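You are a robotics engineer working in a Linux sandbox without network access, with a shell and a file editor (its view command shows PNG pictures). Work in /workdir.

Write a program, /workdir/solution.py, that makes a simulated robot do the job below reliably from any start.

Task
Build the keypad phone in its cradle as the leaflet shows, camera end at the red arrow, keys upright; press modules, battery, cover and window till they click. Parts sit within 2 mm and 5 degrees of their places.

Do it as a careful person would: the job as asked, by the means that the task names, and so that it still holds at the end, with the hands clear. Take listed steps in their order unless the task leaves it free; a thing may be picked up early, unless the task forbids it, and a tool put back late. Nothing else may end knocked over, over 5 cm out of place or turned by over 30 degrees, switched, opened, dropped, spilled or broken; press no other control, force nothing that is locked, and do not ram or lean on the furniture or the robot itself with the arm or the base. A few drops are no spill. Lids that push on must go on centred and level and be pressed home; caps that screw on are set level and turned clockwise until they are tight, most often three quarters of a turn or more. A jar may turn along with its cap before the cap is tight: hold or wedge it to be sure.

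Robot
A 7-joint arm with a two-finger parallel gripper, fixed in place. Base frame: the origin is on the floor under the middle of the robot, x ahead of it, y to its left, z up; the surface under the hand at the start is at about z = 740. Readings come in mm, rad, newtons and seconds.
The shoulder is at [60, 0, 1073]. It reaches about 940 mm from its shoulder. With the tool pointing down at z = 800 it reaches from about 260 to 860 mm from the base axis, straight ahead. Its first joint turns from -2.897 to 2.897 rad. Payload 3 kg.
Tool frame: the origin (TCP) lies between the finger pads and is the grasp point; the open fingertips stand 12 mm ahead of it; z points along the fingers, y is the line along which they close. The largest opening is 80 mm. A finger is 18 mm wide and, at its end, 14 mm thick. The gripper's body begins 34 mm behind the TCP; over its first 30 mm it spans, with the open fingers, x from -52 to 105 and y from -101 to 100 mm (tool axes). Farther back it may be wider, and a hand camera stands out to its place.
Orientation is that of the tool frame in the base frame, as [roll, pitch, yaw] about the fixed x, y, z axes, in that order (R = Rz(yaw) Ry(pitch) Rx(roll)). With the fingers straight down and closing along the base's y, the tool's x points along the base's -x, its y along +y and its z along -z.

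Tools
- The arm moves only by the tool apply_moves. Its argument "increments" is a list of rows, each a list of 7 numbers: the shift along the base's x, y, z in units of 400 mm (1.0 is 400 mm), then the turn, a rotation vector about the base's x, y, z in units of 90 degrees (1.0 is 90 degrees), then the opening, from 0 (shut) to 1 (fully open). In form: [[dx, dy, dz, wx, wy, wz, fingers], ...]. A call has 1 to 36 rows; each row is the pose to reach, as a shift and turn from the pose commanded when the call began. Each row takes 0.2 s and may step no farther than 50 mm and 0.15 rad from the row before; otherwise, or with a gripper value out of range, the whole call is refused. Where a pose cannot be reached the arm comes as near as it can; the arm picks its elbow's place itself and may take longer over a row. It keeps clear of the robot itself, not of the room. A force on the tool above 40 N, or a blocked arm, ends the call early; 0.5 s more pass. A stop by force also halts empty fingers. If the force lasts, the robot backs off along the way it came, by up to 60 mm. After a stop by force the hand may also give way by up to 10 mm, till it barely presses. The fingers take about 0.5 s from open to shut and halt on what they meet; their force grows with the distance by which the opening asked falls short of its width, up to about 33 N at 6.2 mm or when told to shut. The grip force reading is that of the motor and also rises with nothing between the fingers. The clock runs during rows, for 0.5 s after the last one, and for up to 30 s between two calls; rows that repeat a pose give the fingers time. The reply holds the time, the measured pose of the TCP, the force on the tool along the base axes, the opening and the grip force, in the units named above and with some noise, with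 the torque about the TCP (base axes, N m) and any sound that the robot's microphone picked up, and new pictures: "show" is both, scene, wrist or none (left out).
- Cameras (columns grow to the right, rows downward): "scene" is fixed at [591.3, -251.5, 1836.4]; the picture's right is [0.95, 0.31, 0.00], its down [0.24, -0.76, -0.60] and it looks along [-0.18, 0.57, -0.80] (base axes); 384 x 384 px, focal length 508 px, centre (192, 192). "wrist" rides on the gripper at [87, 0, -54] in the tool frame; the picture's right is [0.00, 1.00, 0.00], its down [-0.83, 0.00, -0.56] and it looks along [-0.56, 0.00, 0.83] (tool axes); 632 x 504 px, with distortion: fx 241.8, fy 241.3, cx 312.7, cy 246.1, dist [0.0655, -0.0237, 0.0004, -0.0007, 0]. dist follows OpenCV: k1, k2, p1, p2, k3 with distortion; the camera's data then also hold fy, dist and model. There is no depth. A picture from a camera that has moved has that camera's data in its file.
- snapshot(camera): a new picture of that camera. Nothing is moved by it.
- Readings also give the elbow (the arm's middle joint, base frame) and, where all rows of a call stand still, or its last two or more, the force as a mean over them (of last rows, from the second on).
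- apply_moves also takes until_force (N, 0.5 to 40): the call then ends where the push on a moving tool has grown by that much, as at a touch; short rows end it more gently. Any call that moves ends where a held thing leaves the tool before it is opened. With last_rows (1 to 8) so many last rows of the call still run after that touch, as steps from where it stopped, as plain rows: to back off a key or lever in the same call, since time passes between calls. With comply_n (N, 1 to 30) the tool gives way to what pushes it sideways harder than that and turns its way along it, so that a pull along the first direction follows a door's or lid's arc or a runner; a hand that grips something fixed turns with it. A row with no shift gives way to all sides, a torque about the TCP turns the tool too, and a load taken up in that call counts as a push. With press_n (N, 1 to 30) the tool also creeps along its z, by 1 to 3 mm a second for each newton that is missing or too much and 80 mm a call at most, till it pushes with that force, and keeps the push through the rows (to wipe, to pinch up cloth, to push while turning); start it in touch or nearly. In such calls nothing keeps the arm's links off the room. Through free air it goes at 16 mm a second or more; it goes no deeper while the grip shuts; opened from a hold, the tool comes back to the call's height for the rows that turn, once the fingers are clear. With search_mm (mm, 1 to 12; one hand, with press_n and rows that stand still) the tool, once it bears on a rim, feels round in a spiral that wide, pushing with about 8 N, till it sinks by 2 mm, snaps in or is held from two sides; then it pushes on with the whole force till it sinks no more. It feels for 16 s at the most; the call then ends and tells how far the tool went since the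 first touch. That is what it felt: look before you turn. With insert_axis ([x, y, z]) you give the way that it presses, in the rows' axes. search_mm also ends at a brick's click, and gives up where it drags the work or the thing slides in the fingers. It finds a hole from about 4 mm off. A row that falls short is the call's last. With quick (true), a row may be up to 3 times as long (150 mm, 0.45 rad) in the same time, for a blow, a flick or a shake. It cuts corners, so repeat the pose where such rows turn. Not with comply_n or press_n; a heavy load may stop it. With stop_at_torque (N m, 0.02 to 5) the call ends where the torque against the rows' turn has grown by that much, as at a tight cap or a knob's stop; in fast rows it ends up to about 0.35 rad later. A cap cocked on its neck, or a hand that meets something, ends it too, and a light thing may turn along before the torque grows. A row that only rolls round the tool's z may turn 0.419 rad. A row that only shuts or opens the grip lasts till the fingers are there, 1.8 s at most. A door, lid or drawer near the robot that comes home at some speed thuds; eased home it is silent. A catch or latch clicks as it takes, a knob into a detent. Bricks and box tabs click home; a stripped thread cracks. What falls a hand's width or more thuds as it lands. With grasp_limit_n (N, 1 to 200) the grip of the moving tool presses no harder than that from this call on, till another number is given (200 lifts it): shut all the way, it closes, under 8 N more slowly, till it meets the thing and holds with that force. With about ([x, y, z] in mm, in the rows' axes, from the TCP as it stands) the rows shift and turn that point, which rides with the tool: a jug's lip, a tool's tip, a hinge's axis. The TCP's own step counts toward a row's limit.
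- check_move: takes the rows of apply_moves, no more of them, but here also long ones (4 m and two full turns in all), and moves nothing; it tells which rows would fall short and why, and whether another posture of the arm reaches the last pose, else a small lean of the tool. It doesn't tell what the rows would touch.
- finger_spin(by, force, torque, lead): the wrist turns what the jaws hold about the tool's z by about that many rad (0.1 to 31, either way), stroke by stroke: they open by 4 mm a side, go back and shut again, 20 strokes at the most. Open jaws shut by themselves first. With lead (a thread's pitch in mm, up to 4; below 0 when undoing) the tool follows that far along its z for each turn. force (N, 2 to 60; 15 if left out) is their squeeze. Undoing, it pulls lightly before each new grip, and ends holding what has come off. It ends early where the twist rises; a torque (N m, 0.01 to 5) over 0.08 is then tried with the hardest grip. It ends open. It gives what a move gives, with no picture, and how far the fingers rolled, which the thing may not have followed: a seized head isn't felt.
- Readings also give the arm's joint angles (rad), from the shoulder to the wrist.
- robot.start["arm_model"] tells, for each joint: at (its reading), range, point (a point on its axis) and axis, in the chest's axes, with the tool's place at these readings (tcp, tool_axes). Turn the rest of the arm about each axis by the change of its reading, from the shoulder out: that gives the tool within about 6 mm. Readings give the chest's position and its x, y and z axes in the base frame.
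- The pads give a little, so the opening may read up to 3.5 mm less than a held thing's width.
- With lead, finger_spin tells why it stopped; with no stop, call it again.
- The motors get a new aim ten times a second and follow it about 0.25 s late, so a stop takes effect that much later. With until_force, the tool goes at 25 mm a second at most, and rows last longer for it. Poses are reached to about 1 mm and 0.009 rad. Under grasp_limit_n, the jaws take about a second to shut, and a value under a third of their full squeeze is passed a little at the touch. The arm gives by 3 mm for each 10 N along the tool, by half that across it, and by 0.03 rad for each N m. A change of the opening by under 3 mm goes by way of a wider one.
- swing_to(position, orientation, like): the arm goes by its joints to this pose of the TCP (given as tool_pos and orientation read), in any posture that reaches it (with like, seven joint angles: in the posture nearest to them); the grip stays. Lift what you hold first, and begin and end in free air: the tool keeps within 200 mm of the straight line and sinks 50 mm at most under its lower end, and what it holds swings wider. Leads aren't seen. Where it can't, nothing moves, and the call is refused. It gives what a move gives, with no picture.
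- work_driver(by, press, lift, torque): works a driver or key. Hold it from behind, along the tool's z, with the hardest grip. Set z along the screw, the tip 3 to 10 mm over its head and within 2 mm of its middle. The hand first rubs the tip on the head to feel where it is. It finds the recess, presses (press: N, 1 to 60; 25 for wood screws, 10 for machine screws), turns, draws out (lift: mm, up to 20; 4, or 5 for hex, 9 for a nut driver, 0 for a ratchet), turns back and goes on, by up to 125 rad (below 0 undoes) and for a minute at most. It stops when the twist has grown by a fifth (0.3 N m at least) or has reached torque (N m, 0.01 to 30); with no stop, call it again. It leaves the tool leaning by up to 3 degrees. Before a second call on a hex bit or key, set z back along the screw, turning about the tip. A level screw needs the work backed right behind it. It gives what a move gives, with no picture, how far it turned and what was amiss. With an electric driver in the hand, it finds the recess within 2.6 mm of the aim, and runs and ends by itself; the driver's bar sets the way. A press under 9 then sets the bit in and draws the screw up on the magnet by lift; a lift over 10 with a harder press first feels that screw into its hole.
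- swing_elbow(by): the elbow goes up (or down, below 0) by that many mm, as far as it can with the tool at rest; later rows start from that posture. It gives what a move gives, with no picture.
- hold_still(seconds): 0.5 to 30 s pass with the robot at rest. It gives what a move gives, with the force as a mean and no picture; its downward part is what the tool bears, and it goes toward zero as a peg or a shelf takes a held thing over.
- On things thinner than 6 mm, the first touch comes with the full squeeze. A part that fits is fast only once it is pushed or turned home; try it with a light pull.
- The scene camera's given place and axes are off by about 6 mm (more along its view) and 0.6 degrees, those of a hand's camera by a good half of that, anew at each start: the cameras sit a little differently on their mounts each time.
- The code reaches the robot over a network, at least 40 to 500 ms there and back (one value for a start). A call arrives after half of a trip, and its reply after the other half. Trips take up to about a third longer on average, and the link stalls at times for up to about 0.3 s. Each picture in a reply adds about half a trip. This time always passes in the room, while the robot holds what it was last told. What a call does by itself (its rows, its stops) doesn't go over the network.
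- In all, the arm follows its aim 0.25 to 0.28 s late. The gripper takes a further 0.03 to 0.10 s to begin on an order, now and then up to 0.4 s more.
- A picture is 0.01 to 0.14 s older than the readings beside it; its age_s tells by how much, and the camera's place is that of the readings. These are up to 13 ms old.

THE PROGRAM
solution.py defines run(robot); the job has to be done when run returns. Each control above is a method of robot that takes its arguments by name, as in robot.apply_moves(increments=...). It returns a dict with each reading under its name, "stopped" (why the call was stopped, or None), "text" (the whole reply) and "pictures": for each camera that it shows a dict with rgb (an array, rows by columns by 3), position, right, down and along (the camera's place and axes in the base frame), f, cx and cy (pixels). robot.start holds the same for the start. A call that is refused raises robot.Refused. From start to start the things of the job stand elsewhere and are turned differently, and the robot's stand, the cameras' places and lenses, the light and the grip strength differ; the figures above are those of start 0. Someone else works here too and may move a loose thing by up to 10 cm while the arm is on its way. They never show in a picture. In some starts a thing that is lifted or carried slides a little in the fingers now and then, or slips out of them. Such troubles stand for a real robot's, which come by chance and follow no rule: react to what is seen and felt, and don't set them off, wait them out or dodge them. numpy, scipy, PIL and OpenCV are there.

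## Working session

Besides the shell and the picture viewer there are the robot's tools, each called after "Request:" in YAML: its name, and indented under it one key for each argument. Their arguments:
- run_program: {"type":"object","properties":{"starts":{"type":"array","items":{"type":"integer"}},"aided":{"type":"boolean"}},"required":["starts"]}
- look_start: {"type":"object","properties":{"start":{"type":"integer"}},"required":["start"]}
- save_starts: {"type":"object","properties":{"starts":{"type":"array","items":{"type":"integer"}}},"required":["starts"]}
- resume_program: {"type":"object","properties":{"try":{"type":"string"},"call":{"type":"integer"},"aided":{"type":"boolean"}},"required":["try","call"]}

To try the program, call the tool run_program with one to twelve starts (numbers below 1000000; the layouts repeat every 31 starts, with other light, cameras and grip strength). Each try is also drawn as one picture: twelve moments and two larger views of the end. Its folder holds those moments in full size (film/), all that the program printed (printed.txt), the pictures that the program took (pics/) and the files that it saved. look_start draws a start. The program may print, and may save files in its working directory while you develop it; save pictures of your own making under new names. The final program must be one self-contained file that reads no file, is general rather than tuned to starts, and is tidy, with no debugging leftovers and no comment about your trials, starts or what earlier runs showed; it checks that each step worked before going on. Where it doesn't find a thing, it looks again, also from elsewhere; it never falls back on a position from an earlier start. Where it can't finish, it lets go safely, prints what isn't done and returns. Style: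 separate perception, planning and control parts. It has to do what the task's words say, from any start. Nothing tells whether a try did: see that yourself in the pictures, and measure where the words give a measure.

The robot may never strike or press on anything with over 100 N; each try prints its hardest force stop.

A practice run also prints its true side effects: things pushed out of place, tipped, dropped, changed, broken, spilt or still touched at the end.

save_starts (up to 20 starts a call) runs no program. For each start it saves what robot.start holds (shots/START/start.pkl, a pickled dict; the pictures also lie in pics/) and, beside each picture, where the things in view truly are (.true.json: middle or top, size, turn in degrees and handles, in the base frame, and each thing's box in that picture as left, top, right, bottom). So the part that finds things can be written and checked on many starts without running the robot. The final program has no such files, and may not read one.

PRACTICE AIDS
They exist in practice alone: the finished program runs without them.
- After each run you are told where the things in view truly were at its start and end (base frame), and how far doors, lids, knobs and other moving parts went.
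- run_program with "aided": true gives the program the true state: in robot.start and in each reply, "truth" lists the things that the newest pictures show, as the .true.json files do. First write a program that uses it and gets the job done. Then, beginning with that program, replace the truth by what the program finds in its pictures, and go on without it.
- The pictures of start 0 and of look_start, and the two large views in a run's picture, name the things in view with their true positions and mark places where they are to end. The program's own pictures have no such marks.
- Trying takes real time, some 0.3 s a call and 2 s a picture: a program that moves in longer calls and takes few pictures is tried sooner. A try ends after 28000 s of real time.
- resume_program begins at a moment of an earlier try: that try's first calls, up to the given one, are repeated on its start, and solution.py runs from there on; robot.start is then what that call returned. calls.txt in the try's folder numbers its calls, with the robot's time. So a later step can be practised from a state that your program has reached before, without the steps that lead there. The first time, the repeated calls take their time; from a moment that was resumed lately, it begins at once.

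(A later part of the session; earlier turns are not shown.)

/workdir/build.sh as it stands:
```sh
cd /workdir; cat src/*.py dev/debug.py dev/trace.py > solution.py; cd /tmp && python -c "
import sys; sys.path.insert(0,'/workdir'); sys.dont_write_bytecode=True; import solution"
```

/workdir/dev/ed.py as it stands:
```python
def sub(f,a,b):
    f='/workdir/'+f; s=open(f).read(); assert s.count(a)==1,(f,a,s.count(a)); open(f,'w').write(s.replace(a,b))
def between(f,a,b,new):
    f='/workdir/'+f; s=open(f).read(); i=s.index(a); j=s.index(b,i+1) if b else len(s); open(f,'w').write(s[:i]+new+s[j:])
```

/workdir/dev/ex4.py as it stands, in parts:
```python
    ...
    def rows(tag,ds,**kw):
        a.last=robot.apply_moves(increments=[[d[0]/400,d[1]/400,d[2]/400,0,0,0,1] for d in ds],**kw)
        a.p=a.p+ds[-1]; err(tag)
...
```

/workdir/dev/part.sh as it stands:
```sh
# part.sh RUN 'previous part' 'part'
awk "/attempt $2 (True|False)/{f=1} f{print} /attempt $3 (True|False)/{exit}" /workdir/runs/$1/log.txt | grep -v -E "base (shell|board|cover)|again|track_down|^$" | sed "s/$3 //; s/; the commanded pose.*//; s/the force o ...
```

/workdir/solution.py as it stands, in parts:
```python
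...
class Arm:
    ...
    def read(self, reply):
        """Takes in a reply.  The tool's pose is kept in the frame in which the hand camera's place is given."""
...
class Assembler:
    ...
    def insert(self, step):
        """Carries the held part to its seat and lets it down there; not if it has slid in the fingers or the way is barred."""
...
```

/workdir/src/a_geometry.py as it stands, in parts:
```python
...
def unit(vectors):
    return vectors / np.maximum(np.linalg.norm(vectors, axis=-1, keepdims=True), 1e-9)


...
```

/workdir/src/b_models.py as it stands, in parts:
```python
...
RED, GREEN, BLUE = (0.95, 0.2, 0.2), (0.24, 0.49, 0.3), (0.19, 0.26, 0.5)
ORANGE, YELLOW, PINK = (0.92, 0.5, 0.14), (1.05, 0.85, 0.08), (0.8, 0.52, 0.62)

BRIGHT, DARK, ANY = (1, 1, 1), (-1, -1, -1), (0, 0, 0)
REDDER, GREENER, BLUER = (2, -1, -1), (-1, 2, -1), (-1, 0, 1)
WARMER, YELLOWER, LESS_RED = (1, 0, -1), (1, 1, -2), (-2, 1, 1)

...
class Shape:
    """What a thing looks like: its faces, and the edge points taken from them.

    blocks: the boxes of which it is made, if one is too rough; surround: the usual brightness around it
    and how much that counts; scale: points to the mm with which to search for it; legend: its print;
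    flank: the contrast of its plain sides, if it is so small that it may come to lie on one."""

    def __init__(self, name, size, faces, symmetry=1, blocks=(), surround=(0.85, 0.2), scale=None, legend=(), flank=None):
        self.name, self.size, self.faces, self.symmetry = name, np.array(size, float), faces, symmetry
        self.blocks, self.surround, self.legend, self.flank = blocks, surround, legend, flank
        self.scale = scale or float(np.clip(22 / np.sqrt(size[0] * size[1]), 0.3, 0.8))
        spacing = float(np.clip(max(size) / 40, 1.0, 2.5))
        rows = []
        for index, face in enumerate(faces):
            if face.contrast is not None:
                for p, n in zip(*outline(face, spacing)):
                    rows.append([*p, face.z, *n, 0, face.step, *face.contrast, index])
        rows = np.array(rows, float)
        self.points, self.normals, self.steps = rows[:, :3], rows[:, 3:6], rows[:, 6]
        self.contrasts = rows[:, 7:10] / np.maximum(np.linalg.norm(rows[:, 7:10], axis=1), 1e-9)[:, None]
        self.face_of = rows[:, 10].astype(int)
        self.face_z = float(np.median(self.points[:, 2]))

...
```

```bash
cd /workdir; cat dev/lib.py; ls runs | tail; ls runs/025*; ls dev | wc -l; du -sh runs shots; df -h . | tail -1
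```

```text
import glob,sys,pickle
sys.path.insert(0,'/workdir/dev')
for f in sorted(glob.glob('/workdir/src/[a-z]_*.py')): exec(compile(open(f).read(),f,'exec'))
import vis
from vis import save,grid,load
np.set_printoptions(precision=2,suppress=True,linewidth=160)
NAMES={'back shell':SHELL,'main board':BOARD,'number keypad':NUMBER_KEYS,'call keypad':CALL_KEYS,'charging port':PORT,'flat battery':BATTERY,'vibration motor':MOTOR,'loudspeaker':SPEAKER,'square camera':CAMERA,'display':DISPLAY,'earpiece':EARPIECE,'front cover':COVER,'screen window':WINDOW}
def true_pose(t): return level([*t['centre'][:2],t['foot_top_z'][0]+(0 if t['tilt']==0 else 3)],deg(t['yaw']))
def overlay(view,bodies,zoom=4,pad=12,size=None,reach=1.5,blockers=()):
    px=np.vstack([view.project(box_corners(b.shape.box(b.pose))) for b in bodies])
    lo=np.maximum(px.min(0)-pad,0).astype(int); hi=np.minimum(px.max(0)+pad,(632,504)).astype(int)
    if (hi-lo).min()<4: return np.zeros((10,10,3),np.uint8)
    if size: zoom=size/max(hi-lo)
    im=cv2.resize(view.rgb[lo[1]:hi[1],lo[0]:hi[0]],None,fx=zoom,fy=zoom,interpolation=cv2.INTER_CUBIC)
    for b in bodies:
        e=find_edges(view,b,reach,blockers)
        if not e.expected: continue
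        err,_,w=edge_errors(view,b,e)
        for q,er,wt in zip(view.project(w),err,e.weight):
            c=(255,0,255) if wt==0 else (0,255,255) if abs(er)<0.7 else (255,0,0)
            cv2.circle(im,tuple(((q-lo+0.5)*zoom-0.5).round().astype(int).tolist()),1,c,-1)
    return im
def flat(view,pose,z,w,h,s):
    u=(np.arange(int(w*s))-(int(w*s)-1)/2)/s; v=-(np.arange(int(h*s))-(int(h*s)-1)/2)/s
    P=carry(pose,np.stack(np.broadcast_arrays(u[None,:],v[:,None],z),-1))
    q=view.project(P).astype(np.float32)
    return cv2.remap(view.rgb,q[...,0],q[...,1],cv2.INTER_CUBIC)
import json,os
def state(run,n=None):
    fs=sorted(glob.glob(f'/workdir/runs/{run}/state*.pkl'),key=lambda f:int(f.split('state')[-1][:-4] or 0))
    return pickle.load(open(fs[-1] if n is None else f'/workdir/runs/{run}/state{n}.pkl','rb'))
def pic(run,n,mount=None,gap=80):
    p=json.load(open(f'/workdir/runs/{run}/pics/{n:03d}_wrist.json')); p['rgb']=cv2.imread(f'/workdir/runs/{run}/pics/{n:03d}_wrist.png')[...,::-1].copy()
    for k in ('position','right','down','along','dist'): p[k]=np.array(p[k])
    return View(p,gap,mount or Mount())
def mount_of(st):
    m=Mount(); m.error,m.tint=st['error'],st['tint']; return m
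def six(v): return '[%.2f %.2f %.2f | %.1f %.1f %.1f]'%tuple(np.array(v)*[1,1,1,1e3,1e3,1e3])
BY={s.name:s for s in [CRADLE,*NAMES.values()]}
def scene_of(st):
    S=Scene(st['poses']['cradle']); S.poses={BY[n]:p for n,p in st['poses'].items()}; S.mats=st['mats']; S.stands=[Box(*b) for b in st['stands']]; S.wood=st['wood']; S.map_clutter(); return S
def gs(g): return '(%.0f %.0f %.1f) %.0f l%.0f r%.1f'%(*g.pose[:2,3],g.pose[2,3]-TIP,np.degrees(yaw_of(g.pose)),np.degrees(tilt_of(g.pose)),g.room)
def ps(p): return '(%.1f %.1f %.1f y%.1f t%.1f)'%(*p[:3,3],np.degrees(yaw_of(p)),np.degrees(tilt_of(p)))
def nth(run,k,mount=None,gap=80):
    fs=sorted(glob.glob(f'/workdir/runs/{run}/pics/*_wrist.json'),key=lambda f:int(os.path.basename(f).split('_')[0]))
    return pic(run,int(os.path.basename(fs[k]).split('_')[0]),mount,gap)
def drops(pattern='022_*'):
    for d in sorted(glob.glob('/workdir/runs/'+pattern)):
        run=os.path.basename(d); st=state(run,None if 0 else min(int(f.split('state')[-1][:-4]) for f in glob.glob(d+'/state*.pkl'))); m=mount_of(st)
        for e in pickle.load(open(d+'/drops.pkl','rb')):
            e['run']=run; e['st']=dict(st,poses=e['poses']); e['mount']=m; e['shape']=BY[e['name']]
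            e['views']=lambda e=e:[nth(e['run'],e['first']+k+1,e['mount']) for k in range(4)]
            yield e
def crop(v,c,r,size=180):
    q=v.project(np.array(c,float)); d=np.linalg.norm(v.camera[:3,3]-c); s=size/2/(r*v.focal[0]/d)
    return cv2.warpAffine(v.rgb,np.array([[s,0,size/2-s*q[0]],[0,s,size/2-s*q[1]]]),(size,size),flags=cv2.INTER_CUBIC)
def relief_pic(S,c,r=110,size=440,without=()):
    R=Relief(S,without); P=grid_points(frame(c,S.poses[CRADLE][:3,:3]),r,r,size/2/r)[::-1]
    return cv2.applyColorMap(np.uint8(np.clip((R.at(P)-S.table)*8,0,255)),cv2.COLORMAP_JET)[...,::-1].copy()
def over_relief(v,S,c,z,r=110,size=440,without=()):
    p=frame((c[0],c[1],0),S.poses[CRADLE][:3,:3]); a=flat(v,p,z,2*r,2*r,size/2/r); b=relief_pic(S,np.r_[c[:2],z],r,size,without)[:size,:size]
    a=a[:size,:size].copy(); a[cv2.Canny(b,10,20)>0]=(255,0,255); return a
import re
def exams(pattern):
    """every examine call in the logs, with the truth"""
    for d in sorted(glob.glob('/workdir/runs/'+pattern)):
        run=os.path.basename(d); ns=sorted(int(f.split('state')[-1][:-4]) for f in glob.glob(d+'/state*.pkl')); m=None
        for l in open(d+'/log.txt'):
            g=re.match(r'(\d+)/(\d+) examine (.*) \((\S+) (\S+) (\S+) y(\S+) t(\S+)\) (\d)v -> \((\S+) (\S+) (\S+) y(\S+) t(\S+)\) m(\S+) r(\S+) T\[(\S+), (\S+)\] y(\S+) t(\S+) z\[(\S+), (\S+)\]',l)
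            if not g: continue
            g=g.groups(); f=lambda a,b:np.array(g[a:b],float); n=int(g[0]); p=int(g[1]); nv=int(g[8])
            if m is None: m=mount_of(state(run,ns[0]))
            e=dict(run=run,n=n,shape=BY[g[2]],start=f(3,8),got=f(9,14),match=float(g[14]),rating=float(g[15]),T=f(16,22),mount=m,pics=p,nv=nv,sn=min([k for k in ns if k>=n] or ns[-1:]))
            e['true']=np.hypot(*(e['start'][:2]-e['T'][:2]))<18
            e['views']=lambda e=e:[nth(e['run'],e['pics']-e['nv']+k,e['mount']) for k in range(e['nv'])]
            yield e
023_start22
024_start1
024_start2
024_start3
024_start4
024_start5
024_start6
025_start7
025_start8
025_start9
runs/025_start7:
calls.txt
film.png
log.txt
printed.txt
solution.py
state12.pkl
state124.pkl
state151.pkl
state246.pkl
state255.pkl
state285.pkl
state313.pkl
state338.pkl
state360.pkl
state391.pkl
state419.pkl
state44.pkl
state447.pkl
state456.pkl
state465.pkl
state475.pkl
state483.pkl
state491.pkl
state556.pkl
state573.pkl
state611.pkl
state63.pkl
state633.pkl
state639.pkl
state666.pkl
state672.pkl
state718.pkl
state755.pkl
state97.pkl

runs/025_start8:
calls.txt
film.png
log.txt
printed.txt
solution.py
state1036.pkl
state111.pkl
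state12.pkl
state131.pkl
state153.pkl
state176.pkl
state205.pkl
state27.pkl
state270.pkl
state280.pkl
state29.pkl
state312.pkl
state332.pkl
state362.pkl
state431.pkl
state456.pkl
state470.pkl
state51.pkl
state522.pkl
state567.pkl
state619.pkl
state668.pkl
state697.pkl
state730.pkl
state745.pkl
state771.pkl
state798.pkl
state824.pkl
state855.pkl
state870.pkl
state911.pkl
state935.pkl
state941.pkl
state967.pkl
state996.pkl

runs/025_start9:
calls.txt
film.png
log.txt
printed.txt
solution.py
state12.pkl
state129.pkl
state157.pkl
state179.pkl
state208.pkl
state262.pkl
state275.pkl
state301.pkl
state326.pkl
state339.pkl
state358.pkl
state390.pkl
state407.pkl
state416.pkl
state425.pkl
state43.pkl
state435.pkl
state445.pkl
state460.pkl
state472.pkl
state49.pkl
80
299M	runs
62M	shots
/dev/vda        252G  1.8G   80G   3% /
```

```bash
cd /workdir; cp -r src /tmp/src_026pre; cat > /tmp/e1.py <<'EOF'
import sys; sys.path.insert(0,'/workdir/dev')
from ed import *
B='src/b_models.py'
sub(B,'''    flank: the contrast of its plain sides, if it is so small that it may come to lie on one."""''','''    small: whether it may come to lie on its side or back if it falls."""''')
sub(B,'legend=(), flank=None):','legend=(), small=False):')
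sub(B,'self.blocks, self.surround, self.legend, self.flank = blocks, surround, legend, flank','self.blocks, self.surround, self.legend, self.small = blocks, surround, legend, small')
sub(B,'''        for index, face in enumerate(faces):''','''        for face in faces:''')
sub(B,'face.step, *face.contrast, index])','face.step, *face.contrast])')
sub(B,'''        self.face_of = rows[:, 10].astype(int)\n''','')
sub(B,'rows[:, 7:10] / np.maximum(np.linalg.norm(rows[:, 7:10], axis=1), 1e-9)[:, None]','unit(rows[:, 7:])')
sub(B,'ORANGE, YELLOW, PINK = (0.92, 0.5, 0.14), (1.05, 0.85, 0.08), (0.8, 0.52, 0.62)','ORANGE, YELLOW = (0.92, 0.5, 0.14), (1.05, 0.85, 0.08)')
sub(B,'WARMER, YELLOWER, LESS_RED = (1, 0, -1), (1, 1, -2), (-2, 1, 1)','WARMER, LESS_RED = (1, 0, -1), (-2, 1, 1)')
import re,glob
for f in glob.glob('/workdir/src/*.py')+['/workdir/dev/stress.py']:
    s=open(f).read(); s=re.sub(r'flank=(ANY|REDDER|DARK|YELLOWER)','small=True',s).replace('.flank','.small'); open(f,'w').write(s)
sub('dev/lib.py',"e['pics']-e['nv']+k,","e['pics']-e['nv']+k+1,")
EOF
python /tmp/e1.py; grep -n "flank\|face_of\|PINK" src/*.py dev/{lib,trace,debug,stress}.py; sh build.sh && echo ok; python -m pyflakes solution.py 2>&1 | head
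```

```text
ok
python3.13: No module named pyflakes
```

Request:
run_program:
  starts: [52,54,56,58,60,61,63,65,67,69]
  aided: true

```text
start 52: the program ran to its end; ended at 841 s after 410 calls; force stops 0; side effects: none; picture: runs/026_start52/film.png
truly, at the start (base frame, mm): back shell middle [426.0, 648.0, 751.0], turned 94.0 degrees; main board middle [314.0, 705.0, 756.0], turned -43.0 degrees; number keypad middle [437.0, 376.0, 758.0], turned -56.0 degrees; call keypad middle [490.0, 298.0, 758.0], turned -56.0 degrees; charging port middle [212.0, 541.0, 756.0], turned -43.0 degrees; flat battery middle [287.0, 513.0, 757.0], turned -43.0 degrees; loudspeaker middle [252.0, 586.0, 756.0], turned -43.0 degrees; square camera middle [201.0, 633.0, 756.0], turned -43.0 degrees; display middle [548.0, 356.0, 757.0], turned -56.0 degrees; earpiece middle [584.0, 302.0, 757.0], turned -56.0 degrees; front cover middle [570.0, 493.0, 750.0], turned -35.0 degrees; screen window middle [642.0, 396.0, 755.0], turned -56.0 degrees; parts board middle [553.0, 375.0, 747.0], turned -56.0 degrees; parts board middle [295.0, 621.0, 747.0], turned -43.0 degrees; leaflet middle [609.0, 735.0, 873.0], turned -49.0 degrees
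truly, at the end (base frame, mm): back shell middle [453.0, 523.0, 758.0], turned -45.0 degrees; number keypad middle [430.0, 500.0, 766.0], turned -45.0 degrees; call keypad middle [451.0, 522.0, 766.0], turned -45.0 degrees; display middle [473.0, 543.0, 764.0], turned -45.0 degrees; front cover middle [453.0, 523.0, 766.0], turned -45.0 degrees; screen window middle [473.0, 543.0, 770.0], turned -46.0 degrees; parts board middle [553.0, 375.0, 747.0], turned -56.0 degrees; parts board middle [295.0, 621.0, 747.0], turned -43.0 degrees; leaflet middle [609.0, 735.0, 873.0], turned -49.0 degrees
The phone is assembled.

start 54: the program ran to its end; ended at 674 s after 355 calls; force stops 0; side effects: none; picture: runs/026_start54/film.png
truly, at the start (base frame, mm): back shell middle [245.0, 676.0, 751.0], turned -9.0 degrees; main board middle [188.0, 766.0, 756.0], turned -43.0 degrees; number keypad middle [325.0, 398.0, 758.0], turned -55.0 degrees; call keypad middle [379.0, 320.0, 758.0], turned -55.0 degrees; charging port middle [85.0, 603.0, 756.0], turned -43.0 degrees; flat battery middle [161.0, 574.0, 757.0], turned -43.0 degrees; vibration motor middle [34.0, 650.0, 756.0], turned -43.0 degrees; loudspeaker middle [126.0, 647.0, 756.0], turned -43.0 degrees; square camera middle [75.0, 694.0, 756.0], turned -43.0 degrees; display middle [436.0, 378.0, 757.0], turned -55.0 degrees; earpiece middle [473.0, 325.0, 757.0], turned -55.0 degrees; front cover middle [464.0, 496.0, 750.0], turned -55.0 degrees; screen window middle [529.0, 420.0, 755.0], turned -55.0 degrees; parts board middle [169.0, 682.0, 747.0], turned -43.0 degrees
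truly, at the end (base frame, mm): back shell middle [347.0, 559.0, 758.0], turned -45.0 degrees; number keypad middle [323.0, 535.0, 766.0], turned -45.0 degrees; call keypad middle [345.0, 557.0, 766.0], turned -45.0 degrees; display middle [367.0, 579.0, 764.0], turned -45.0 degrees; front cover middle [347.0, 559.0, 766.0], turned -45.0 degrees; screen window middle [367.0, 579.0, 770.0], turned -45.0 degrees; parts board middle [441.0, 398.0, 747.0], turned -55.0 degrees; parts board middle [169.0, 682.0, 747.0], turned -43.0 degrees; leaflet middle [527.0, 746.0, 873.0], turned -41.0 degrees
The phone is assembled.

start 56: the program ran to its end; ended at 632 s after 355 calls; force stops 0; side effects: none; picture: runs/026_start56/film.png
truly, at the start (base frame, mm): back shell middle [143.0, 712.0, 746.0], turned 143.0 degrees; main board middle [357.0, 720.0, 756.0], turned -40.0 degrees; number keypad middle [485.0, 367.0, 758.0], turned -37.0 degrees; call keypad middle [561.0, 310.0, 758.0], turned -37.0 degrees; charging port middle [262.0, 552.0, 756.0], turned -40.0 degrees; flat battery middle [339.0, 526.0, 757.0], turned -40.0 degrees; vibration motor middle [208.0, 597.0, 756.0], turned -40.0 degrees; loudspeaker middle [301.0, 598.0, 756.0], turned -40.0 degrees; square camera middle [247.0, 643.0, 756.0], turned -40.0 degrees; display middle [597.0, 383.0, 757.0], turned -37.0 degrees; earpiece middle [649.0, 345.0, 757.0], turned -37.0 degrees; front cover middle [586.0, 503.0, 750.0], turned -37.0 degrees; screen window middle [672.0, 452.0, 755.0], turned -37.0 degrees; parts board middle [342.0, 635.0, 747.0], turned -40.0 degrees; black audio lead middle [123.0, 802.0, 742.0]
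truly, at the end (base frame, mm): back shell middle [488.0, 559.0, 758.0], turned -45.0 degrees; number keypad middle [465.0, 535.0, 766.0], turned -45.0 degrees; call keypad middle [487.0, 557.0, 766.0], turned -45.0 degrees; display middle [509.0, 579.0, 764.0], turned -45.0 degrees; front cover middle [488.0, 559.0, 766.0], turned -45.0 degrees; screen window middle [508.0, 579.0, 770.0], turned -45.0 degrees; parts board middle [342.0, 635.0, 747.0], turned -40.0 degrees; parts board middle [595.0, 403.0, 747.0], turned -37.0 degrees; leaflet middle [648.0, 779.0, 873.0], turned -42.0 degrees
The phone is assembled.

start 58: the program ran to its end; ended at 721 s after 385 calls; force stops 0; side effects: none; picture: runs/026_start58/film.png
truly, at the start (base frame, mm): back shell middle [410.0, 659.0, 751.0], turned -45.0 degrees; main board middle [332.0, 737.0, 756.0], turned -45.0 degrees; number keypad middle [447.0, 325.0, 758.0], turned -41.0 degrees; call keypad middle [519.0, 263.0, 758.0], turned -41.0 degrees; charging port middle [223.0, 577.0, 756.0], turned -45.0 degrees; flat battery middle [297.0, 546.0, 757.0], turned -45.0 degrees; vibration motor middle [173.0, 627.0, 756.0], turned -45.0 degrees; loudspeaker middle [265.0, 620.0, 756.0], turned -45.0 degrees; square camera middle [215.0, 669.0, 756.0], turned -45.0 degrees; display middle [560.0, 333.0, 757.0], turned -41.0 degrees; earpiece middle [609.0, 290.0, 757.0], turned -41.0 degrees; front cover middle [559.0, 453.0, 750.0], turned -41.0 degrees; screen window middle [641.0, 395.0, 755.0], turned -41.0 degrees; parts board middle [560.0, 353.0, 747.0], turned -41.0 degrees
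truly, at the end (base frame, mm): back shell middle [453.0, 523.0, 758.0], turned -45.0 degrees; number keypad middle [429.0, 500.0, 766.0], turned -45.0 degrees; call keypad middle [452.0, 521.0, 766.0], turned -45.0 degrees; display middle [473.0, 543.0, 764.0], turned -45.0 degrees; front cover middle [453.0, 523.0, 766.0], turned -46.0 degrees; screen window middle [473.0, 543.0, 770.0], turned -45.0 degrees; parts board middle [560.0, 353.0, 747.0], turned -41.0 degrees; parts board middle [310.0, 653.0, 747.0], turned -45.0 degrees; leaflet middle [653.0, 695.0, 873.0], turned -44.0 degrees
truly, parts that move: light switch rocker turns from -7 (shut) to 7 (open) degrees: 7 at the start, 7 to 7 on the way, 7 at the end
The phone is assembled.

start 60: the program ran to its end; ended at 733 s after 404 calls; force stops 0; side effects: none; picture: runs/026_start60/film.png
truly, at the start (base frame, mm): back shell middle [226.0, 805.0, 750.0], turned -59.0 degrees; main board middle [253.0, 719.0, 756.0], turned -48.0 degrees; number keypad middle [373.0, 345.0, 758.0], turned -46.0 degrees; call keypad middle [438.0, 277.0, 758.0], turned -46.0 degrees; charging port middle [134.0, 567.0, 756.0], turned -48.0 degrees; flat battery middle [207.0, 531.0, 757.0], turned -48.0 degrees; loudspeaker middle [179.0, 607.0, 756.0], turned -48.0 degrees; square camera middle [133.0, 659.0, 756.0], turned -48.0 degrees; display middle [486.0, 343.0, 757.0], turned -46.0 degrees; earpiece middle [531.0, 295.0, 757.0], turned -46.0 degrees; front cover middle [493.0, 500.0, 749.0], turned -36.0 degrees; screen window middle [572.0, 397.0, 755.0], turned -46.0 degrees; parts board middle [488.0, 362.0, 747.0], turned -46.0 degrees; parts board middle [226.0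, 637.0, 747.0], turned -48.0 degrees; leaflet middle [532.0, 765.0, 873.0], turned -44.0 degrees
truly, at the end (base frame, mm): back shell middle [382.0, 523.0, 758.0], turned -45.0 degrees; number keypad middle [358.0, 499.0, 766.0], turned -45.0 degrees; call keypad middle [380.0, 521.0, 766.0], turned -45.0 degrees; display middle [402.0, 543.0, 764.0], turned -45.0 degrees; front cover middle [382.0, 523.0, 766.0], turned -45.0 degrees; screen window middle [402.0, 543.0, 770.0], turned -45.0 degrees; parts board middle [488.0, 362.0, 747.0], turned -46.0 degrees; parts board middle [226.0, 637.0, 747.0], turned -48.0 degrees; leaflet middle [532.0, 765.0, 873.0], turned -44.0 degrees
The phone is assembled.

start 61: the program ran to its end; ended at 802 s after 399 calls; force stops 0; side effects: none; picture: runs/026_start61/film.png
truly, at the start (base frame, mm): back shell middle [854.0, 371.0, 750.0], turned 93.0 degrees; main board middle [837.0, 295.0, 756.0], turned -91.0 degrees; number keypad middle [674.0, 14.0, 758.0], turned -95.0 degrees; call keypad middle [666.0, -80.0, 758.0], turned -95.0 degrees; charging port middle [647.0, 262.0, 756.0], turned -91.0 degrees; flat battery middle [676.0, 187.0, 757.0], turned -91.0 degrees; vibration motor middle [648.0, 332.0, 756.0], turned -91.0 degrees; loudspeaker middle [707.0, 262.0, 756.0], turned -91.0 degrees; square camera middle [708.0, 332.0, 756.0], turned -91.0 degrees; display middle [747.0, -72.0, 757.0], turned -95.0 degrees; earpiece middle [742.0, -136.0, 757.0], turned -95.0 degrees; front cover middle [843.0, 1.0, 750.0], turned -95.0 degrees; screen window middle [845.0, -100.0, 755.0], turned -95.0 degrees; parts board middle [763.0, -60.0, 747.0], turned -95.0 degrees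; parts board middle [762.0, 253.0, 747.0], turned -91.0 degrees
truly, at the end (base frame, mm): back shell middle [790.0, 100.0, 758.0], turned -90.0 degrees; number keypad middle [757.0, 101.0, 766.0], turned -91.0 degrees; call keypad middle [788.0, 100.0, 766.0], turned -91.0 degrees; display middle [818.0, 100.0, 764.0], turned -90.0 degrees; front cover middle [790.0, 100.0, 766.0], turned -91.0 degrees; screen window middle [818.0, 100.0, 770.0], turned -91.0 degrees; parts board middle [762.0, 253.0, 747.0], turned -91.0 degrees; parts board middle [763.0, -60.0, 747.0], turned -95.0 degrees; leaflet middle [1066.0, 215.0, 873.0], turned -90.0 degrees
truly, parts that move: light switch rocker turns from -7 (shut) to 7 (open) degrees: 7 at the start, 7 to 7 on the way, 7 at the end
The phone is assembled.

start 63: the program ran to its end; ended at 694 s after 365 calls; force stops 0; side effects: none; picture: runs/026_start63/film.png
truly, at the start (base frame, mm): back shell middle [330.0, 722.0, 751.0], turned -28.0 degrees; main board middle [233.0, 773.0, 756.0], turned -28.0 degrees; number keypad middle [416.0, 372.0, 758.0], turned -47.0 degrees; call keypad middle [480.0, 302.0, 758.0], turned -47.0 degrees; charging port middle [176.0, 588.0, 756.0], turned -28.0 degrees; flat battery middle [257.0, 580.0, 757.0], turned -28.0 degrees; vibration motor middle [114.0, 620.0, 756.0], turned -28.0 degrees; loudspeaker middle [204.0, 641.0, 756.0], turned -28.0 degrees; square camera middle [142.0, 673.0, 756.0], turned -28.0 degrees; display middle [529.0, 367.0, 757.0], turned -47.0 degrees; earpiece middle [573.0, 319.0, 757.0], turned -47.0 degrees; front cover middle [330.0, 436.0, 748.0], turned -62.0 degrees; screen window middle [616.0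, 420.0, 755.0], turned -47.0 degrees; parts board middle [236.0, 686.0, 747.0], turned -28.0 degrees; parts board middle [531.0, 387.0, 747.0], turned -47.0 degrees
truly, at the end (base frame, mm): back shell middle [417.0, 559.0, 758.0], turned -45.0 degrees; number keypad middle [392.0, 536.0, 766.0], turned -45.0 degrees; call keypad middle [414.0, 558.0, 766.0], turned -45.0 degrees; display middle [436.0, 579.0, 764.0], turned -45.0 degrees; front cover middle [417.0, 559.0, 766.0], turned -45.0 degrees; screen window middle [437.0, 579.0, 770.0], turned -45.0 degrees; parts board middle [531.0, 387.0, 747.0], turned -47.0 degrees; parts board middle [236.0, 686.0, 747.0], turned -28.0 degrees; leaflet middle [600.0, 752.0, 873.0], turned -45.0 degrees
The phone is assembled.

start 65: the program ran to its end; ended at 1060 s after 501 calls; force stops 0; side effects: none; picture: runs/026_start65/film.png
truly, at the start (base frame, mm): back shell middle [460.0, 682.0, 751.0], turned 123.0 degrees; main board middle [344.0, 746.0, 756.0], turned -38.0 degrees; number keypad middle [461.0, 412.0, 758.0], turned -58.0 degrees; call keypad middle [512.0, 332.0, 758.0], turned -58.0 degrees; charging port middle [256.0, 574.0, 756.0], turned -38.0 degrees; flat battery middle [334.0, 552.0, 757.0], turned -38.0 degrees; vibration motor middle [201.0, 617.0, 756.0], turned -38.0 degrees; loudspeaker middle [293.0, 622.0, 756.0], turned -38.0 degrees; square camera middle [237.0, 664.0, 756.0], turned -38.0 degrees; display middle [572.0, 387.0, 757.0], turned -58.0 degrees; earpiece middle [606.0, 332.0, 757.0], turned -58.0 degrees; front cover middle [632.0, 504.0, 750.0], turned 135.0 degrees; screen window middle [667.0, 424.0, 755.0], turned -58.0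 degrees; parts board middle [577.0, 406.0, 747.0], turned -58.0 degrees
truly, at the end (base frame, mm): back shell middle [488.0, 559.0, 758.0], turned -45.0 degrees; number keypad middle [464.0, 535.0, 766.0], turned -46.0 degrees; call keypad middle [486.0, 557.0, 766.0], turned -45.0 degrees; display middle [508.0, 579.0, 764.0], turned -46.0 degrees; front cover middle [488.0, 559.0, 766.0], turned -45.0 degrees; screen window middle [508.0, 579.0, 770.0], turned -45.0 degrees; parts board middle [577.0, 406.0, 747.0], turned -58.0 degrees; parts board middle [332.0, 661.0, 747.0], turned -38.0 degrees; leaflet middle [699.0, 709.0, 873.0], turned -46.0 degrees
truly, parts that move: light switch rocker turns from -7 (shut) to 7 (open) degrees: 7 at the start, 7 to 7 on the way, 7 at the end
The phone is assembled.

start 67: the program ran to its end; ended at 1117 s after 523 calls; force stops 0; side effects: none; picture: runs/026_start67/film.png
truly, at the start (base frame, mm): back shell middle [415.0, 703.0, 751.0], turned -44.0 degrees; main board middle [336.0, 779.0, 756.0], turned -44.0 degrees; number keypad middle [466.0, 360.0, 758.0], turned -36.0 degrees; call keypad middle [542.0, 305.0, 758.0], turned -36.0 degrees; charging port middle [229.0, 618.0, 756.0], turned -44.0 degrees; flat battery middle [304.0, 588.0, 757.0], turned -44.0 degrees; vibration motor middle [179.0, 667.0, 756.0], turned -44.0 degrees; loudspeaker middle [271.0, 662.0, 756.0], turned -44.0 degrees; square camera middle [220.0, 710.0, 756.0], turned -44.0 degrees; display middle [577.0, 378.0, 757.0], turned -36.0 degrees; earpiece middle [630.0, 340.0, 757.0], turned -36.0 degrees; front cover middle [740.0, 397.0, 748.0], turned -40.0 degrees; screen window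 middle [652.0, 447.0, 755.0], turned -36.0 degrees; parts board middle [314.0, 696.0, 747.0], turned -44.0 degrees; parts board middle [576.0, 398.0, 747.0], turned -36.0 degrees
truly, at the end (base frame, mm): back shell middle [488.0, 559.0, 758.0], turned -45.0 degrees; number keypad middle [465.0, 535.0, 766.0], turned -45.0 degrees; call keypad middle [487.0, 557.0, 766.0], turned -45.0 degrees; display middle [509.0, 579.0, 764.0], turned -45.0 degrees; front cover middle [488.0, 559.0, 766.0], turned -45.0 degrees; screen window middle [508.0, 579.0, 770.0], turned -45.0 degrees; parts board middle [576.0, 398.0, 747.0], turned -36.0 degrees; parts board middle [314.0, 696.0, 747.0], turned -44.0 degrees; leaflet middle [651.0, 764.0, 873.0], turned -50.0 degrees
truly, parts that move: light switch rocker turns from -7 (shut) to 7 (open) degrees: 7 at the start, 7 to 7 on the way, 7 at the end
The phone is assembled.

start 69: the program ran to its end; ended at 664 s after 390 calls; force stops 0; side effects: none; picture: runs/026_start69/film.png
truly, at the start (base frame, mm): back shell middle [415.0, 623.0, 751.0], turned 123.0 degrees; main board middle [335.0, 674.0, 756.0], turned -49.0 degrees; number keypad middle [492.0, 313.0, 758.0], turned -44.0 degrees; call keypad middle [560.0, 247.0, 758.0], turned -44.0 degrees; charging port middle [214.0, 524.0, 756.0], turned -49.0 degrees; flat battery middle [286.0, 486.0, 757.0], turned -49.0 degrees; loudspeaker middle [260.0, 563.0, 756.0], turned -49.0 degrees; square camera middle [214.0, 616.0, 756.0], turned -49.0 degrees; display middle [605.0, 316.0, 757.0], turned -44.0 degrees; earpiece middle [652.0, 271.0, 757.0], turned -44.0 degrees; front cover middle [609.0, 436.0, 750.0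], turned -44.0 degrees; screen window middle [688.0, 374.0, 755.0], turned -44.0 degrees
truly, at the end (base frame, mm): back shell middle [488.0, 488.0, 758.0], turned -45.0 degrees; number keypad middle [464.0, 465.0, 766.0], turned -45.0 degrees; call keypad middle [487.0, 487.0, 766.0], turned -45.0 degrees; display middle [508.0, 508.0, 764.0], turned -44.0 degrees; front cover middle [488.0, 488.0, 766.0], turned -45.0 degrees; screen window middle [508.0, 508.0, 770.0], turned -45.0 degrees; parts board middle [606.0, 336.0, 747.0], turned -44.0 degrees; parts board middle [307.0, 593.0, 747.0], turned -49.0 degrees; leaflet middle [667.0, 675.0, 873.0], turned -41.0 degrees
The phone is assembled.
```

```bash
cd /workdir; cp -r src /tmp/src_026; python dev/sum.py 026; grep -h "left the tool" runs/026*/log.txt | cut -c1-150 | sort | uniq -c | sort -rn | head -20; grep -h "examine" runs/026*/log.txt | cut -c1-200
```

```text
52 t=837 batt:gD?egLgi*pi disp:neg*i  => The phone is assembled.
54 t=670   => The phone is assembled.
56 t=628   => The phone is assembled.
58 t=717 shel:negi disp:neg*i  => The phone is assembled.
60 t=729 shel:negL?gi earp:gs1*i cove:neg*i  => The phone is assembled.
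61 t=797 shel:x?egLgi boar:gL?gi  => The phone is assembled.
63 t=690 earp:g*iwpi cove:neg*i  => The phone is assembled.
65 t=1056 boar:x?exePexex?ePegLgi  => The phone is assembled.
67 t=1113 loud:gs2L?gs1i*pi moto:gD?eeeeegLg*i boar:gL?negLgi~wpi cove:neeg*i  => The phone is assembled.
69 t=660   => The phone is assembled.
      1    #390 stopped in row 3: the held thing left the tool; the commanded pose is now the measured one
      1    #373 stopped in row 3: the held thing left the tool; the commanded pose is now the measured one
      1    #352 stopped in row 3: the held thing left the tool; the commanded pose is now the measured one
      1    #342 stopped in row 3: the held thing left the tool; the commanded pose is now the measured one
      1    #340 stopped in row 3: the held thing left the tool; the commanded pose is now the measured one
      1    #32 stopped in row 3: the held thing left the tool; the commanded pose is now the measured one
      1    #211 stopped in row 4: the held thing left the tool; the commanded pose is now the measured one
      1    #166 stopped in row 10: the held thing left the tool; the commanded pose is now the measured one
      1    #159 stopped in row 12: the held thing left the tool; the commanded pose is now the measured one
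175/55 examine battery (315.2 507.9 749.2 y-45.0 t0.0) 4v -> (312.8 508.8 751.1 y-42.6 t20.7) m0.84 r0.84 T[313.0, 508.0] y-43.0 t21 z[745.0, 762.0]
274/83 examine display (555.1 369.7 749.2 y90.0 t0.0) 4v -> (548.6 355.3 754.1 y124.5 t0.8) m0.81 r0.81 T[548.0, 356.0] y-56.0 t0 z[754.0, 760.0]
18/14 examine back shell (410.4 658.1 749.0 y-40.0 t0.0) 4v -> (410.2 658.2 744.7 y-45.0 t0.4) m0.81 r0.81 T[410.0, 659.0] y-45.0 t0 z[745.0, 758.0]
245/73 examine display (569.3 345.6 749.0 y90.0 t0.0) 4v -> (560.5 332.4 753.9 y138.9 t0.1) m0.74 r0.74 T[560.0, 333.0] y-41.0 t0 z[754.0, 760.0]
18/14 examine back shell (225.8 802.1 749.1 y-60.0 t0.0) 4v -> (226.6 804.1 743.8 y-59.5 t5.2) m0.85 r0.85 T[226.0, 805.0] y-59.0 t5 z[740.0, 760.0]
337/96 examine front cover (493.6 499.4 749.1 y-37.5 t0.0) 4v -> (493.6 499.3 745.0 y-36.1 t5.1) m0.91 r0.91 T[493.0, 500.0] y-36.0 t5 z[740.0, 759.0]
21/17 examine back shell (849.9 370.7 748.8 y90.0 t0.0) 4v -> (853.4 370.1 744.2 y92.8 t7.5) m0.92 r0.92 T[854.0, 371.0] y93.0 t7 z[740.0, 761.0]
310/88 examine front cover (328.7 435.5 748.9 y-60.0 t0.0) 4v -> (329.1 436.0 742.7 y-61.5 t5.9) m0.89 r0.89 T[330.0, 436.0] y-62.0 t6 z[740.0, 755.0]
220/62 examine main board (368.4 733.4 749.1 y-33.8 t0.0) 4v -> (367.0 732.8 752.2 y-36.4 t15.4) m0.69 r0.69 T[367.0, 732.0] y-36.0 t15 z[745.0, 763.0]
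236/69 examine main board (367.1 732.8 749.1 y-33.8 t0.0) 4v -> (368.4 732.0 751.9 y-37.7 t15.0) m0.83 r0.83 T[368.0, 731.0] y-38.0 t15 z[745.0, 762.0]
245/74 examine main board (377.1 726.7 749.1 y-33.8 t0.0) 4v -> (377.1 724.8 749.8 y-37.2 t11.1) m0.70 r0.70 T[377.0, 724.0] y-37.0 t11 z[745.0, 759.0]
257/81 examine main board (376.7 725.1 749.1 y-33.8 t0.0) 4v -> (377.3 724.6 750.3 y-37.4 t11.2) m0.84 r0.84 T[377.0, 724.0] y-37.0 t11 z[745.0, 758.0]
272/90 examine main board (377.2 724.6 749.1 y-33.8 t0.0) 4v -> (377.3 724.6 750.2 y-37.4 t11.3) m0.77 r0.77 T[377.0, 724.0] y-37.0 t11 z[745.0, 758.0]
281/95 examine main board (380.3 706.3 749.1 y-33.8 t0.0) 4v -> (382.7 708.7 745.2 y-38.4 t0.1) m0.82 r0.82 T[382.0, 708.0] y-38.0 t0 z[745.0, 749.0]
168/53 examine vibration motor (276.8 634.9 748.9 y135.0 t0.0) 4v -> (275.6 636.3 744.9 y135.4 t5.7) m0.92 r0.55 T[275.0, 637.0] y-45.0 t0 z[745.0, 750.0]
172/57 examine vibration motor (316.8 602.4 748.9 y135.0 t0.0) 4v -> (317.7 601.9 757.6 y115.3 t42.2) m0.00 r0.00 T[275.0, 637.0] y-45.0 t0 z[745.0, 750.0]
180/65 examine vibration motor (403.0 333.2 748.9 y45.0 t0.0) 4v -> (406.8 344.2 740.5 y65.8 t13.9) m0.18 r0.00 T[275.0, 637.0] y-45.0 t0 z[745.0, 750.0]
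184/69 examine vibration motor (535.5 539.5 748.9 y45.0 t0.0) 4v -> (549.0 553.8 740.2 y53.3 t37.7) m0.00 r0.21 T[275.0, 637.0] y-45.0 t0 z[745.0, 750.0]
193/78 examine vibration motor (527.2 523.1 748.9 y45.0 t0.0) 4v -> (538.3 539.9 746.7 y54.1 t12.0) m0.21 r0.18 T[275.0, 637.0] y-45.0 t0 z[745.0, 750.0]
288/105 examine main board (384.4 734.4 748.9 y-67.5 t0.0) 4v -> (384.7 737.0 745.0 y-62.0 t0.1) m0.70 r0.70 T[384.0, 738.0] y-62.0 t0 z[745.0, 749.0]
458/145 examine front cover (689.8 411.6 748.9 y142.5 t0.0) 4v -> (693.4 413.4 739.9 y141.5 t9.4) m0.20 r0.20 T[740.0, 397.0] y-40.0 t5 z[740.0, 755.0]
460/147 examine front cover (737.3 394.1 748.9 y-37.5 t0.0) 2v -> (739.8 396.5 742.5 y-39.5 t5.2) m0.87 r0.87 T[740.0, 397.0] y-40.0 t5 z[740.0, 755.0]
```

```bash
cd /workdir; sh dev/part.sh 026_start65 battery 'main board' 200; echo; sh dev/part.sh 026_start61 xxx 'back shell' 200; head -22 runs/026_start61/log.txt | cut -c1-200; sh dev/part.sh 026_start67 'battery' 'main board' 200; grep -B6 -A2 "left the tool" runs/026_start54/log.txt runs/026_start56/log.txt runs/026_start69/log.txt | cut -c1-170
```

```text
206/52 attempt battery True t=395 cpu=15
207/53 recognise (345.0 746.3 754.8 y-37.7 t0.1) -> (345.2 746.8 754.1 y-37.6 t0.0) m1.00 T[344.0, 746.0] y-38.0 t0 z[754.0, 758.0]
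207/53 choose_grip at(0 -20 2.6) yaw-90 lean0 room3.0 True w49 cost0.3 fault0.0
   #211 stopped in row 4: the held thing left the tool
213/55 grasp False (345.1 746.8 754.1 y-37.6 t0.0) gap19.5
215/57 identify none
220/62 examine (368.4 733.4 749.1 y-33.8 t0.0) 4v -> (367.0 732.8 752.2 y-36.4 t15.4) m0.69 r0.69 T[367.0, 732.0] y-36.0 t15 z[745.0, 763.0]
220/62 choose_grip at(0 0 2.8) yaw-90 lean0 room1.5 False w51 cost3.3 fault3.9
227/63 reach_down True [-0.65 0.28 -0.71 | 2.8 2.7 -1.5] f2.3
231/64 grasp False (367.1 732.8 752.2 y-36.4 t15.3) gap3.9
236/69 examine (367.1 732.8 749.1 y-33.8 t0.0) 4v -> (368.4 732.0 751.9 y-37.7 t15.0) m0.83 r0.83 T[368.0, 731.0] y-38.0 t15 z[745.0, 762.0]
236/69 choose_grip at(0 -15 2.8) yaw-90 lean0 room1.5 False w51 cost5.8 fault3.9
236/69 choose_drag (368.4 732.0 751.9 y-37.7 t15.0) (368.8 731.7 768.6 y45.1 t180.0) [ 35.39 -35.32   0.  ]
   #238 stopped in row 6: changed by as much as was asked
240/69 drag True tool (403.7 695.5 779.2 y45.2 t179.9)
245/74 examine (377.1 726.7 749.1 y-33.8 t0.0) 4v -> (377.1 724.8 749.8 y-37.2 t11.1) m0.70 r0.70 T[377.0, 724.0] y-37.0 t11 z[745.0, 759.0]
245/74 choose_grip at(0 0 3.7) yaw-90 lean0 room1.5 False w51 cost32.6 fault0.0
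252/76 grasp False (376.7 725.1 750.3 y-37.5 t11.1) gap1.8
257/81 examine (376.7 725.1 749.1 y-33.8 t0.0) 4v -> (377.3 724.6 750.3 y-37.4 t11.2) m0.84 r0.84 T[377.0, 724.0] y-37.0 t11 z[745.0, 758.0]
257/81 choose_grip at(0 -15 3.3) yaw-90 lean0 room1.5 False w51 cost17.5 fault0.0
265/83 grasp False (377.2 724.6 750.2 y-37.4 t11.3) gap2.1
267/85 identify none
272/90 examine (377.2 724.6 749.1 y-33.8 t0.0) 4v -> (377.3 724.6 750.2 y-37.4 t11.3) m0.77 r0.77 T[377.0, 724.0] y-37.0 t11 z[745.0, 758.0]
272/90 choose_grip at(0 -30 3.8) yaw-90 lean0 room3.0 False w51 cost51.6 fault0.0
272/90 choose_drag (377.3 724.6 750.2 y-37.4 t11.3) (377.7 724.3 766.8 y45.1 t180.0) [ 12.99 -48.28   0.  ]
   #274 stopped in row 6: changed by as much as was asked
276/90 drag True tool (391.0 677.0 778.5 y45.0 t179.8)
281/95 examine (380.3 706.3 749.1 y-33.8 t0.0) 4v -> (382.7 708.7 745.2 y-38.4 t0.1) m0.82 r0.82 T[382.0, 708.0] y-38.0 t0 z[745.0, 749.0]
281/95 choose_grip at(0 -53 3.4) yaw90 lean43 room3.0 False w51 cost37.2 fault0.0
285/96 reach_down True [0.87 0.39 -0.46 | 2.4 2.5 -0.9] f2.6
286/97 grasp True (382.7 708.6 745.1 y-38.4 t0.0) gap47.9 m0.72 [0.63 -0.48 -1.08 | -1.4 -0.0 -5.1] free m0.93 [0.01 -0.11 -0.23 | -3.7 4.9 0.2]
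286/97 choose_spot (386.9 618.9 761.6 y45.3 t137.0)
296/97 bear_down  f2.3/2 z+4.14 side 0.1 -0.3
300/98 recognise (424.8 655.0 745.0 y-45.1 t0.3) -> (424.1 656.1 745.1 y-44.9 t0.0) m1.00 T[424.0, 656.0] y-45.0 t0 z[745.0, 749.0]
300/98 choose_grip at(0 -5 2.6) yaw-90 lean0 room3.0 True w49 cost0.0 fault0.0
304/100 grasp True (424.1 656.1 745.1 y-44.9 t0.0) gap48.4 m0.99 [-0.32 0.24 -0.37 | 5.8 0.0 -0.8] free m1.00 [0.01 -0.18 0.17 | 0.4 4.0 0.7]
305/101 slid_pose 0.00 [0.00 0.00 0.00 | 0.0 0.0 -0.0]
318/101 bear_down  f1.6/3 z-0.11 side -0.1 -0.2
323/103 inspect [0.41 -0.17 -0.22 | -0.8 1.2 1.4] m0.99 lift-0.14 T[488.0, 558.0] y-45.0 t0 z[760.0, 763.0]
323/103 attempt True t=752 cpu=39

   #10 stopped in row 12: the force on the tool changed by as much as was asked; the commanded pose now lies on the row's line, as far along as the tool got
12/8 identify  shell 0.94  peaker 0.94  keypad 0.94   board 0.92  g port 0.92   cover 0.91  attery 0.91  isplay 0.90  window 0.90  keypad 0.86  camera 0.84   motor 0.77  rpiece 0.67 
12/8 survey [-1.31 3.39 2.03 | 3.8 0.7 1.3] table 739.76 (789.3 99.7 739.8 y-89.9 t0.0)
13/9 recognise back shell (853.4 370.7 742.9 y92.5 t6.9) -> (853.2 370.7 744.8 y92.8 t0.0) m0.79 T[854.0, 371.0] y93.0 t7 z[740.0, 761.0]
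13/9 choose_grip at(0 34 2.9) yaw90 lean20 room3.0 False w56 cost2.3 fault0.0
14/10 grasp False (853.2 370.7 744.8 y92.8 t0.0) gap61.5
14/10 attempt again
16/12 identify none
21/17 examine back shell (849.9 370.7 748.8 y90.0 t0.0) 4v -> (853.4 370.1 744.2 y92.8 t7.5) m0.92 r0.92 T[854.0, 371.0] y93.0 t7 z[740.0, 761.0]
21/17 track_down (853.4 370.1 744.2 y92.8 t7.5)
21/17 choose_grip at(-0 22 4.8) yaw-90 lean32 room3.0 False w56 cost1.9 fault0.0
25/19 grasp True (853.3 370.1 744.2 y92.8 t7.5) gap55.3 m0.50 [-0.29 0.40 0.20 | 1.4 0.0 -1.7] free m0.99 [0.01 0.64 -0.06 | 11.7 1.2 0.9]
25/19 choose_spot (799.8 212.0 761.3 y0.2 t147.7)
34/19 bear_down  f2.2/2 z+4.06 side -0.1 -0.3
37/19 attempt again
39/20 recognise back shell (821.0 212.2 744.9 y90.0 t0.0) -> (821.6 212.1 744.8 y89.9 t0.0) m0.82 T[822.0, 212.0] y90.0 t0 z[745.0, 758.0]
39/20 choose_grip at(0 -0 4.5) yaw-90 lean0 room3.0 True w56 cost0.0 fault0.0
45/22 grasp True (821.5 212.1 744.8 y90.0 t0.0) gap55.0 m0.38 [-0.11 0.01 0.08 | -2.6 0.0 3.4] free m0.81 [0.06 0.54 0.08 | 6.4 6.1 1.3]
46/23 slid_pose 0.00 [0.00 0.00 0.00 | -0.0 -0.0 -0.0]
   base radle m0.83 moved -0.10 0.04 -2.1
62/23 bear_down  f4.4/3 z+1.34 side -1.5 0.3
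   base radle m0.90 moved -0.39 0.17 1.9
260/94 attempt battery True t=616 cpu=54
261/95 recognise (335.5 778.5 754.3 y-44.0 t0.0) -> (335.7 779.1 753.9 y-43.8 t0.0) m1.00 T[336.0, 779.0] y-44.0 t0 z[754.0, 758.0]
261/95 choose_grip at(0 -17 1.4) yaw-90 lean10 room3.0 False w51 cost1.3 fault0.0
267/97 grasp True (335.6 779.1 753.9 y-43.9 t0.0) gap50.0 m0.37 [-0.34 -0.05 -0.11 | -1.7 -0.0 -1.3] free m0.88 [0.05 0.72 0.26 | 1.6 4.8 -3.6]
267/97 choose_spot (395.8 657.8 758.6 y-134.9 t169.9)
277/97 bear_down  f3.8/2 z+3.81 side -0.4 -0.9
282/99 identify none
283/100 recognise (407.7 671.0 745.0 y-44.6 t0.0) -> None T[388.0, 726.0] y-59.0 t0 z[745.0, 749.0]
288/105 examine (384.4 734.4 748.9 y-67.5 t0.0) 4v -> (384.7 737.0 745.0 y-62.0 t0.1) m0.70 r0.70 T[384.0, 738.0] y-62.0 t0 z[745.0, 749.0]
288/105 choose_grip at(0 -1 1.9) yaw-90 lean10 room3.0 False w51 cost0.6 fault0.0
296/107 grasp True (384.6 737.2 744.9 y-62.1 t0.0) gap49.9 m0.72 [-0.32 0.20 -0.25 | -6.2 0.0 5.9] free m0.89 [-0.05 0.04 0.24 | 2.4 -7.7 -0.4]
296/107 choose_spot (407.1 701.2 759.0 y-135.4 t169.6)
304/107 bear_down  f2.0/2 z+3.60 side 0.4 -0.7
308/108 recognise (408.0 701.9 744.6 y-45.0 t0.4) -> (408.1 701.5 744.9 y-44.9 t0.0) m0.92 T[408.0, 702.0] y-45.0 t0 z[745.0, 749.0]
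308/108 choose_grip at(0 -5 2.6) yaw-90 lean0 room3.0 True w49 cost0.0 fault0.0
315/110 grasp True (408.0 701.5 744.9 y-45.0 t0.0) gap48.6 m0.99 [-0.36 0.29 -0.29 | 2.1 -0.0 1.4] free m0.99 [-0.01 0.10 -0.01 | -0.5 -1.7 -0.1]
316/111 slid_pose 0.00 [0.00 0.00 0.00 | -0.0 -0.0 0.0]
337/111 bear_down  f4.2/3 z+0.12 side -0.3 -0.6
   #340 stopped in row 3: the held thing left the tool
342/113 inspect [0.74 0.19 0.51 | -5.4 -22.8 13.3] m0.96 lift1.42 T[489.0, 558.0] y-44.0 t1 z[760.0, 765.0]
   not seated [0.74 0.19 0.51 | -5.4 -22.8 13.3] m0.96 lift1.42
349/113 bear_down  f2.7/2 z+1.03 side -0.2 0.1
351/113 wiggle f3.3
354/113 bear_down  f6.5/5 z+0.43 side -1.0 -1.4
355/113 push_home rub=True
357/115 inspect [-0.23 0.42 0.01 | -5.8 -0.2 0.9] m0.94 lift0.37 T[488.0, 559.0] y-45.0 t0 z[760.0, 763.0]
357/115 attempt True t=804 cpu=61
runs/026_start54/log.txt-321/87 recognise screen window (529.5 419.3 753.7 y-54.8 t0.2) -> (529.1 419.7 754.3 y-54.8 t0.0) m1.00 T[529.0, 420.0] y-55.0 t0 z[754.0, 756.0]
runs/026_start54/log.txt-321/87 choose_grip at(0 -0 0.4) yaw-90 lean0 room3.0 True w44 cost0.0 fault0.0
runs/026_start54/log.txt-326/89 grasp True (529.2 419.6 754.3 y-54.9 t0.0) gap43.2 m0.40 [-0.18 -0.16 -0.30 | 0.1 -0.0 -1.6] free m1.00 [-0.03 0.51 0.17 | 1.7 0.5 0.4]
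runs/026_start54/log.txt-327/90 slid_pose 0.00 [0.00 0.00 0.00 | 0.0 -0.0 -0.0]
runs/026_start54/log.txt-   base cover m0.79 moved -0.06 -0.28 0.1
runs/026_start54/log.txt-339/90 bear_down  f4.3/3 z+1.43 side -0.2 -0.4
runs/026_start54/log.txt:   #342 stopped in row 3: the held thing left the tool; the commanded pose is now the measured one
runs/026_start54/log.txt-344/92 inspect [0.35 -0.14 1.29 | -8.6 1.2 5.4] m0.90 lift1.48 T[367.0, 579.0] y-45.0 t0 z[771.0, 773.0]
runs/026_start54/log.txt-   #350 heard: snap
```

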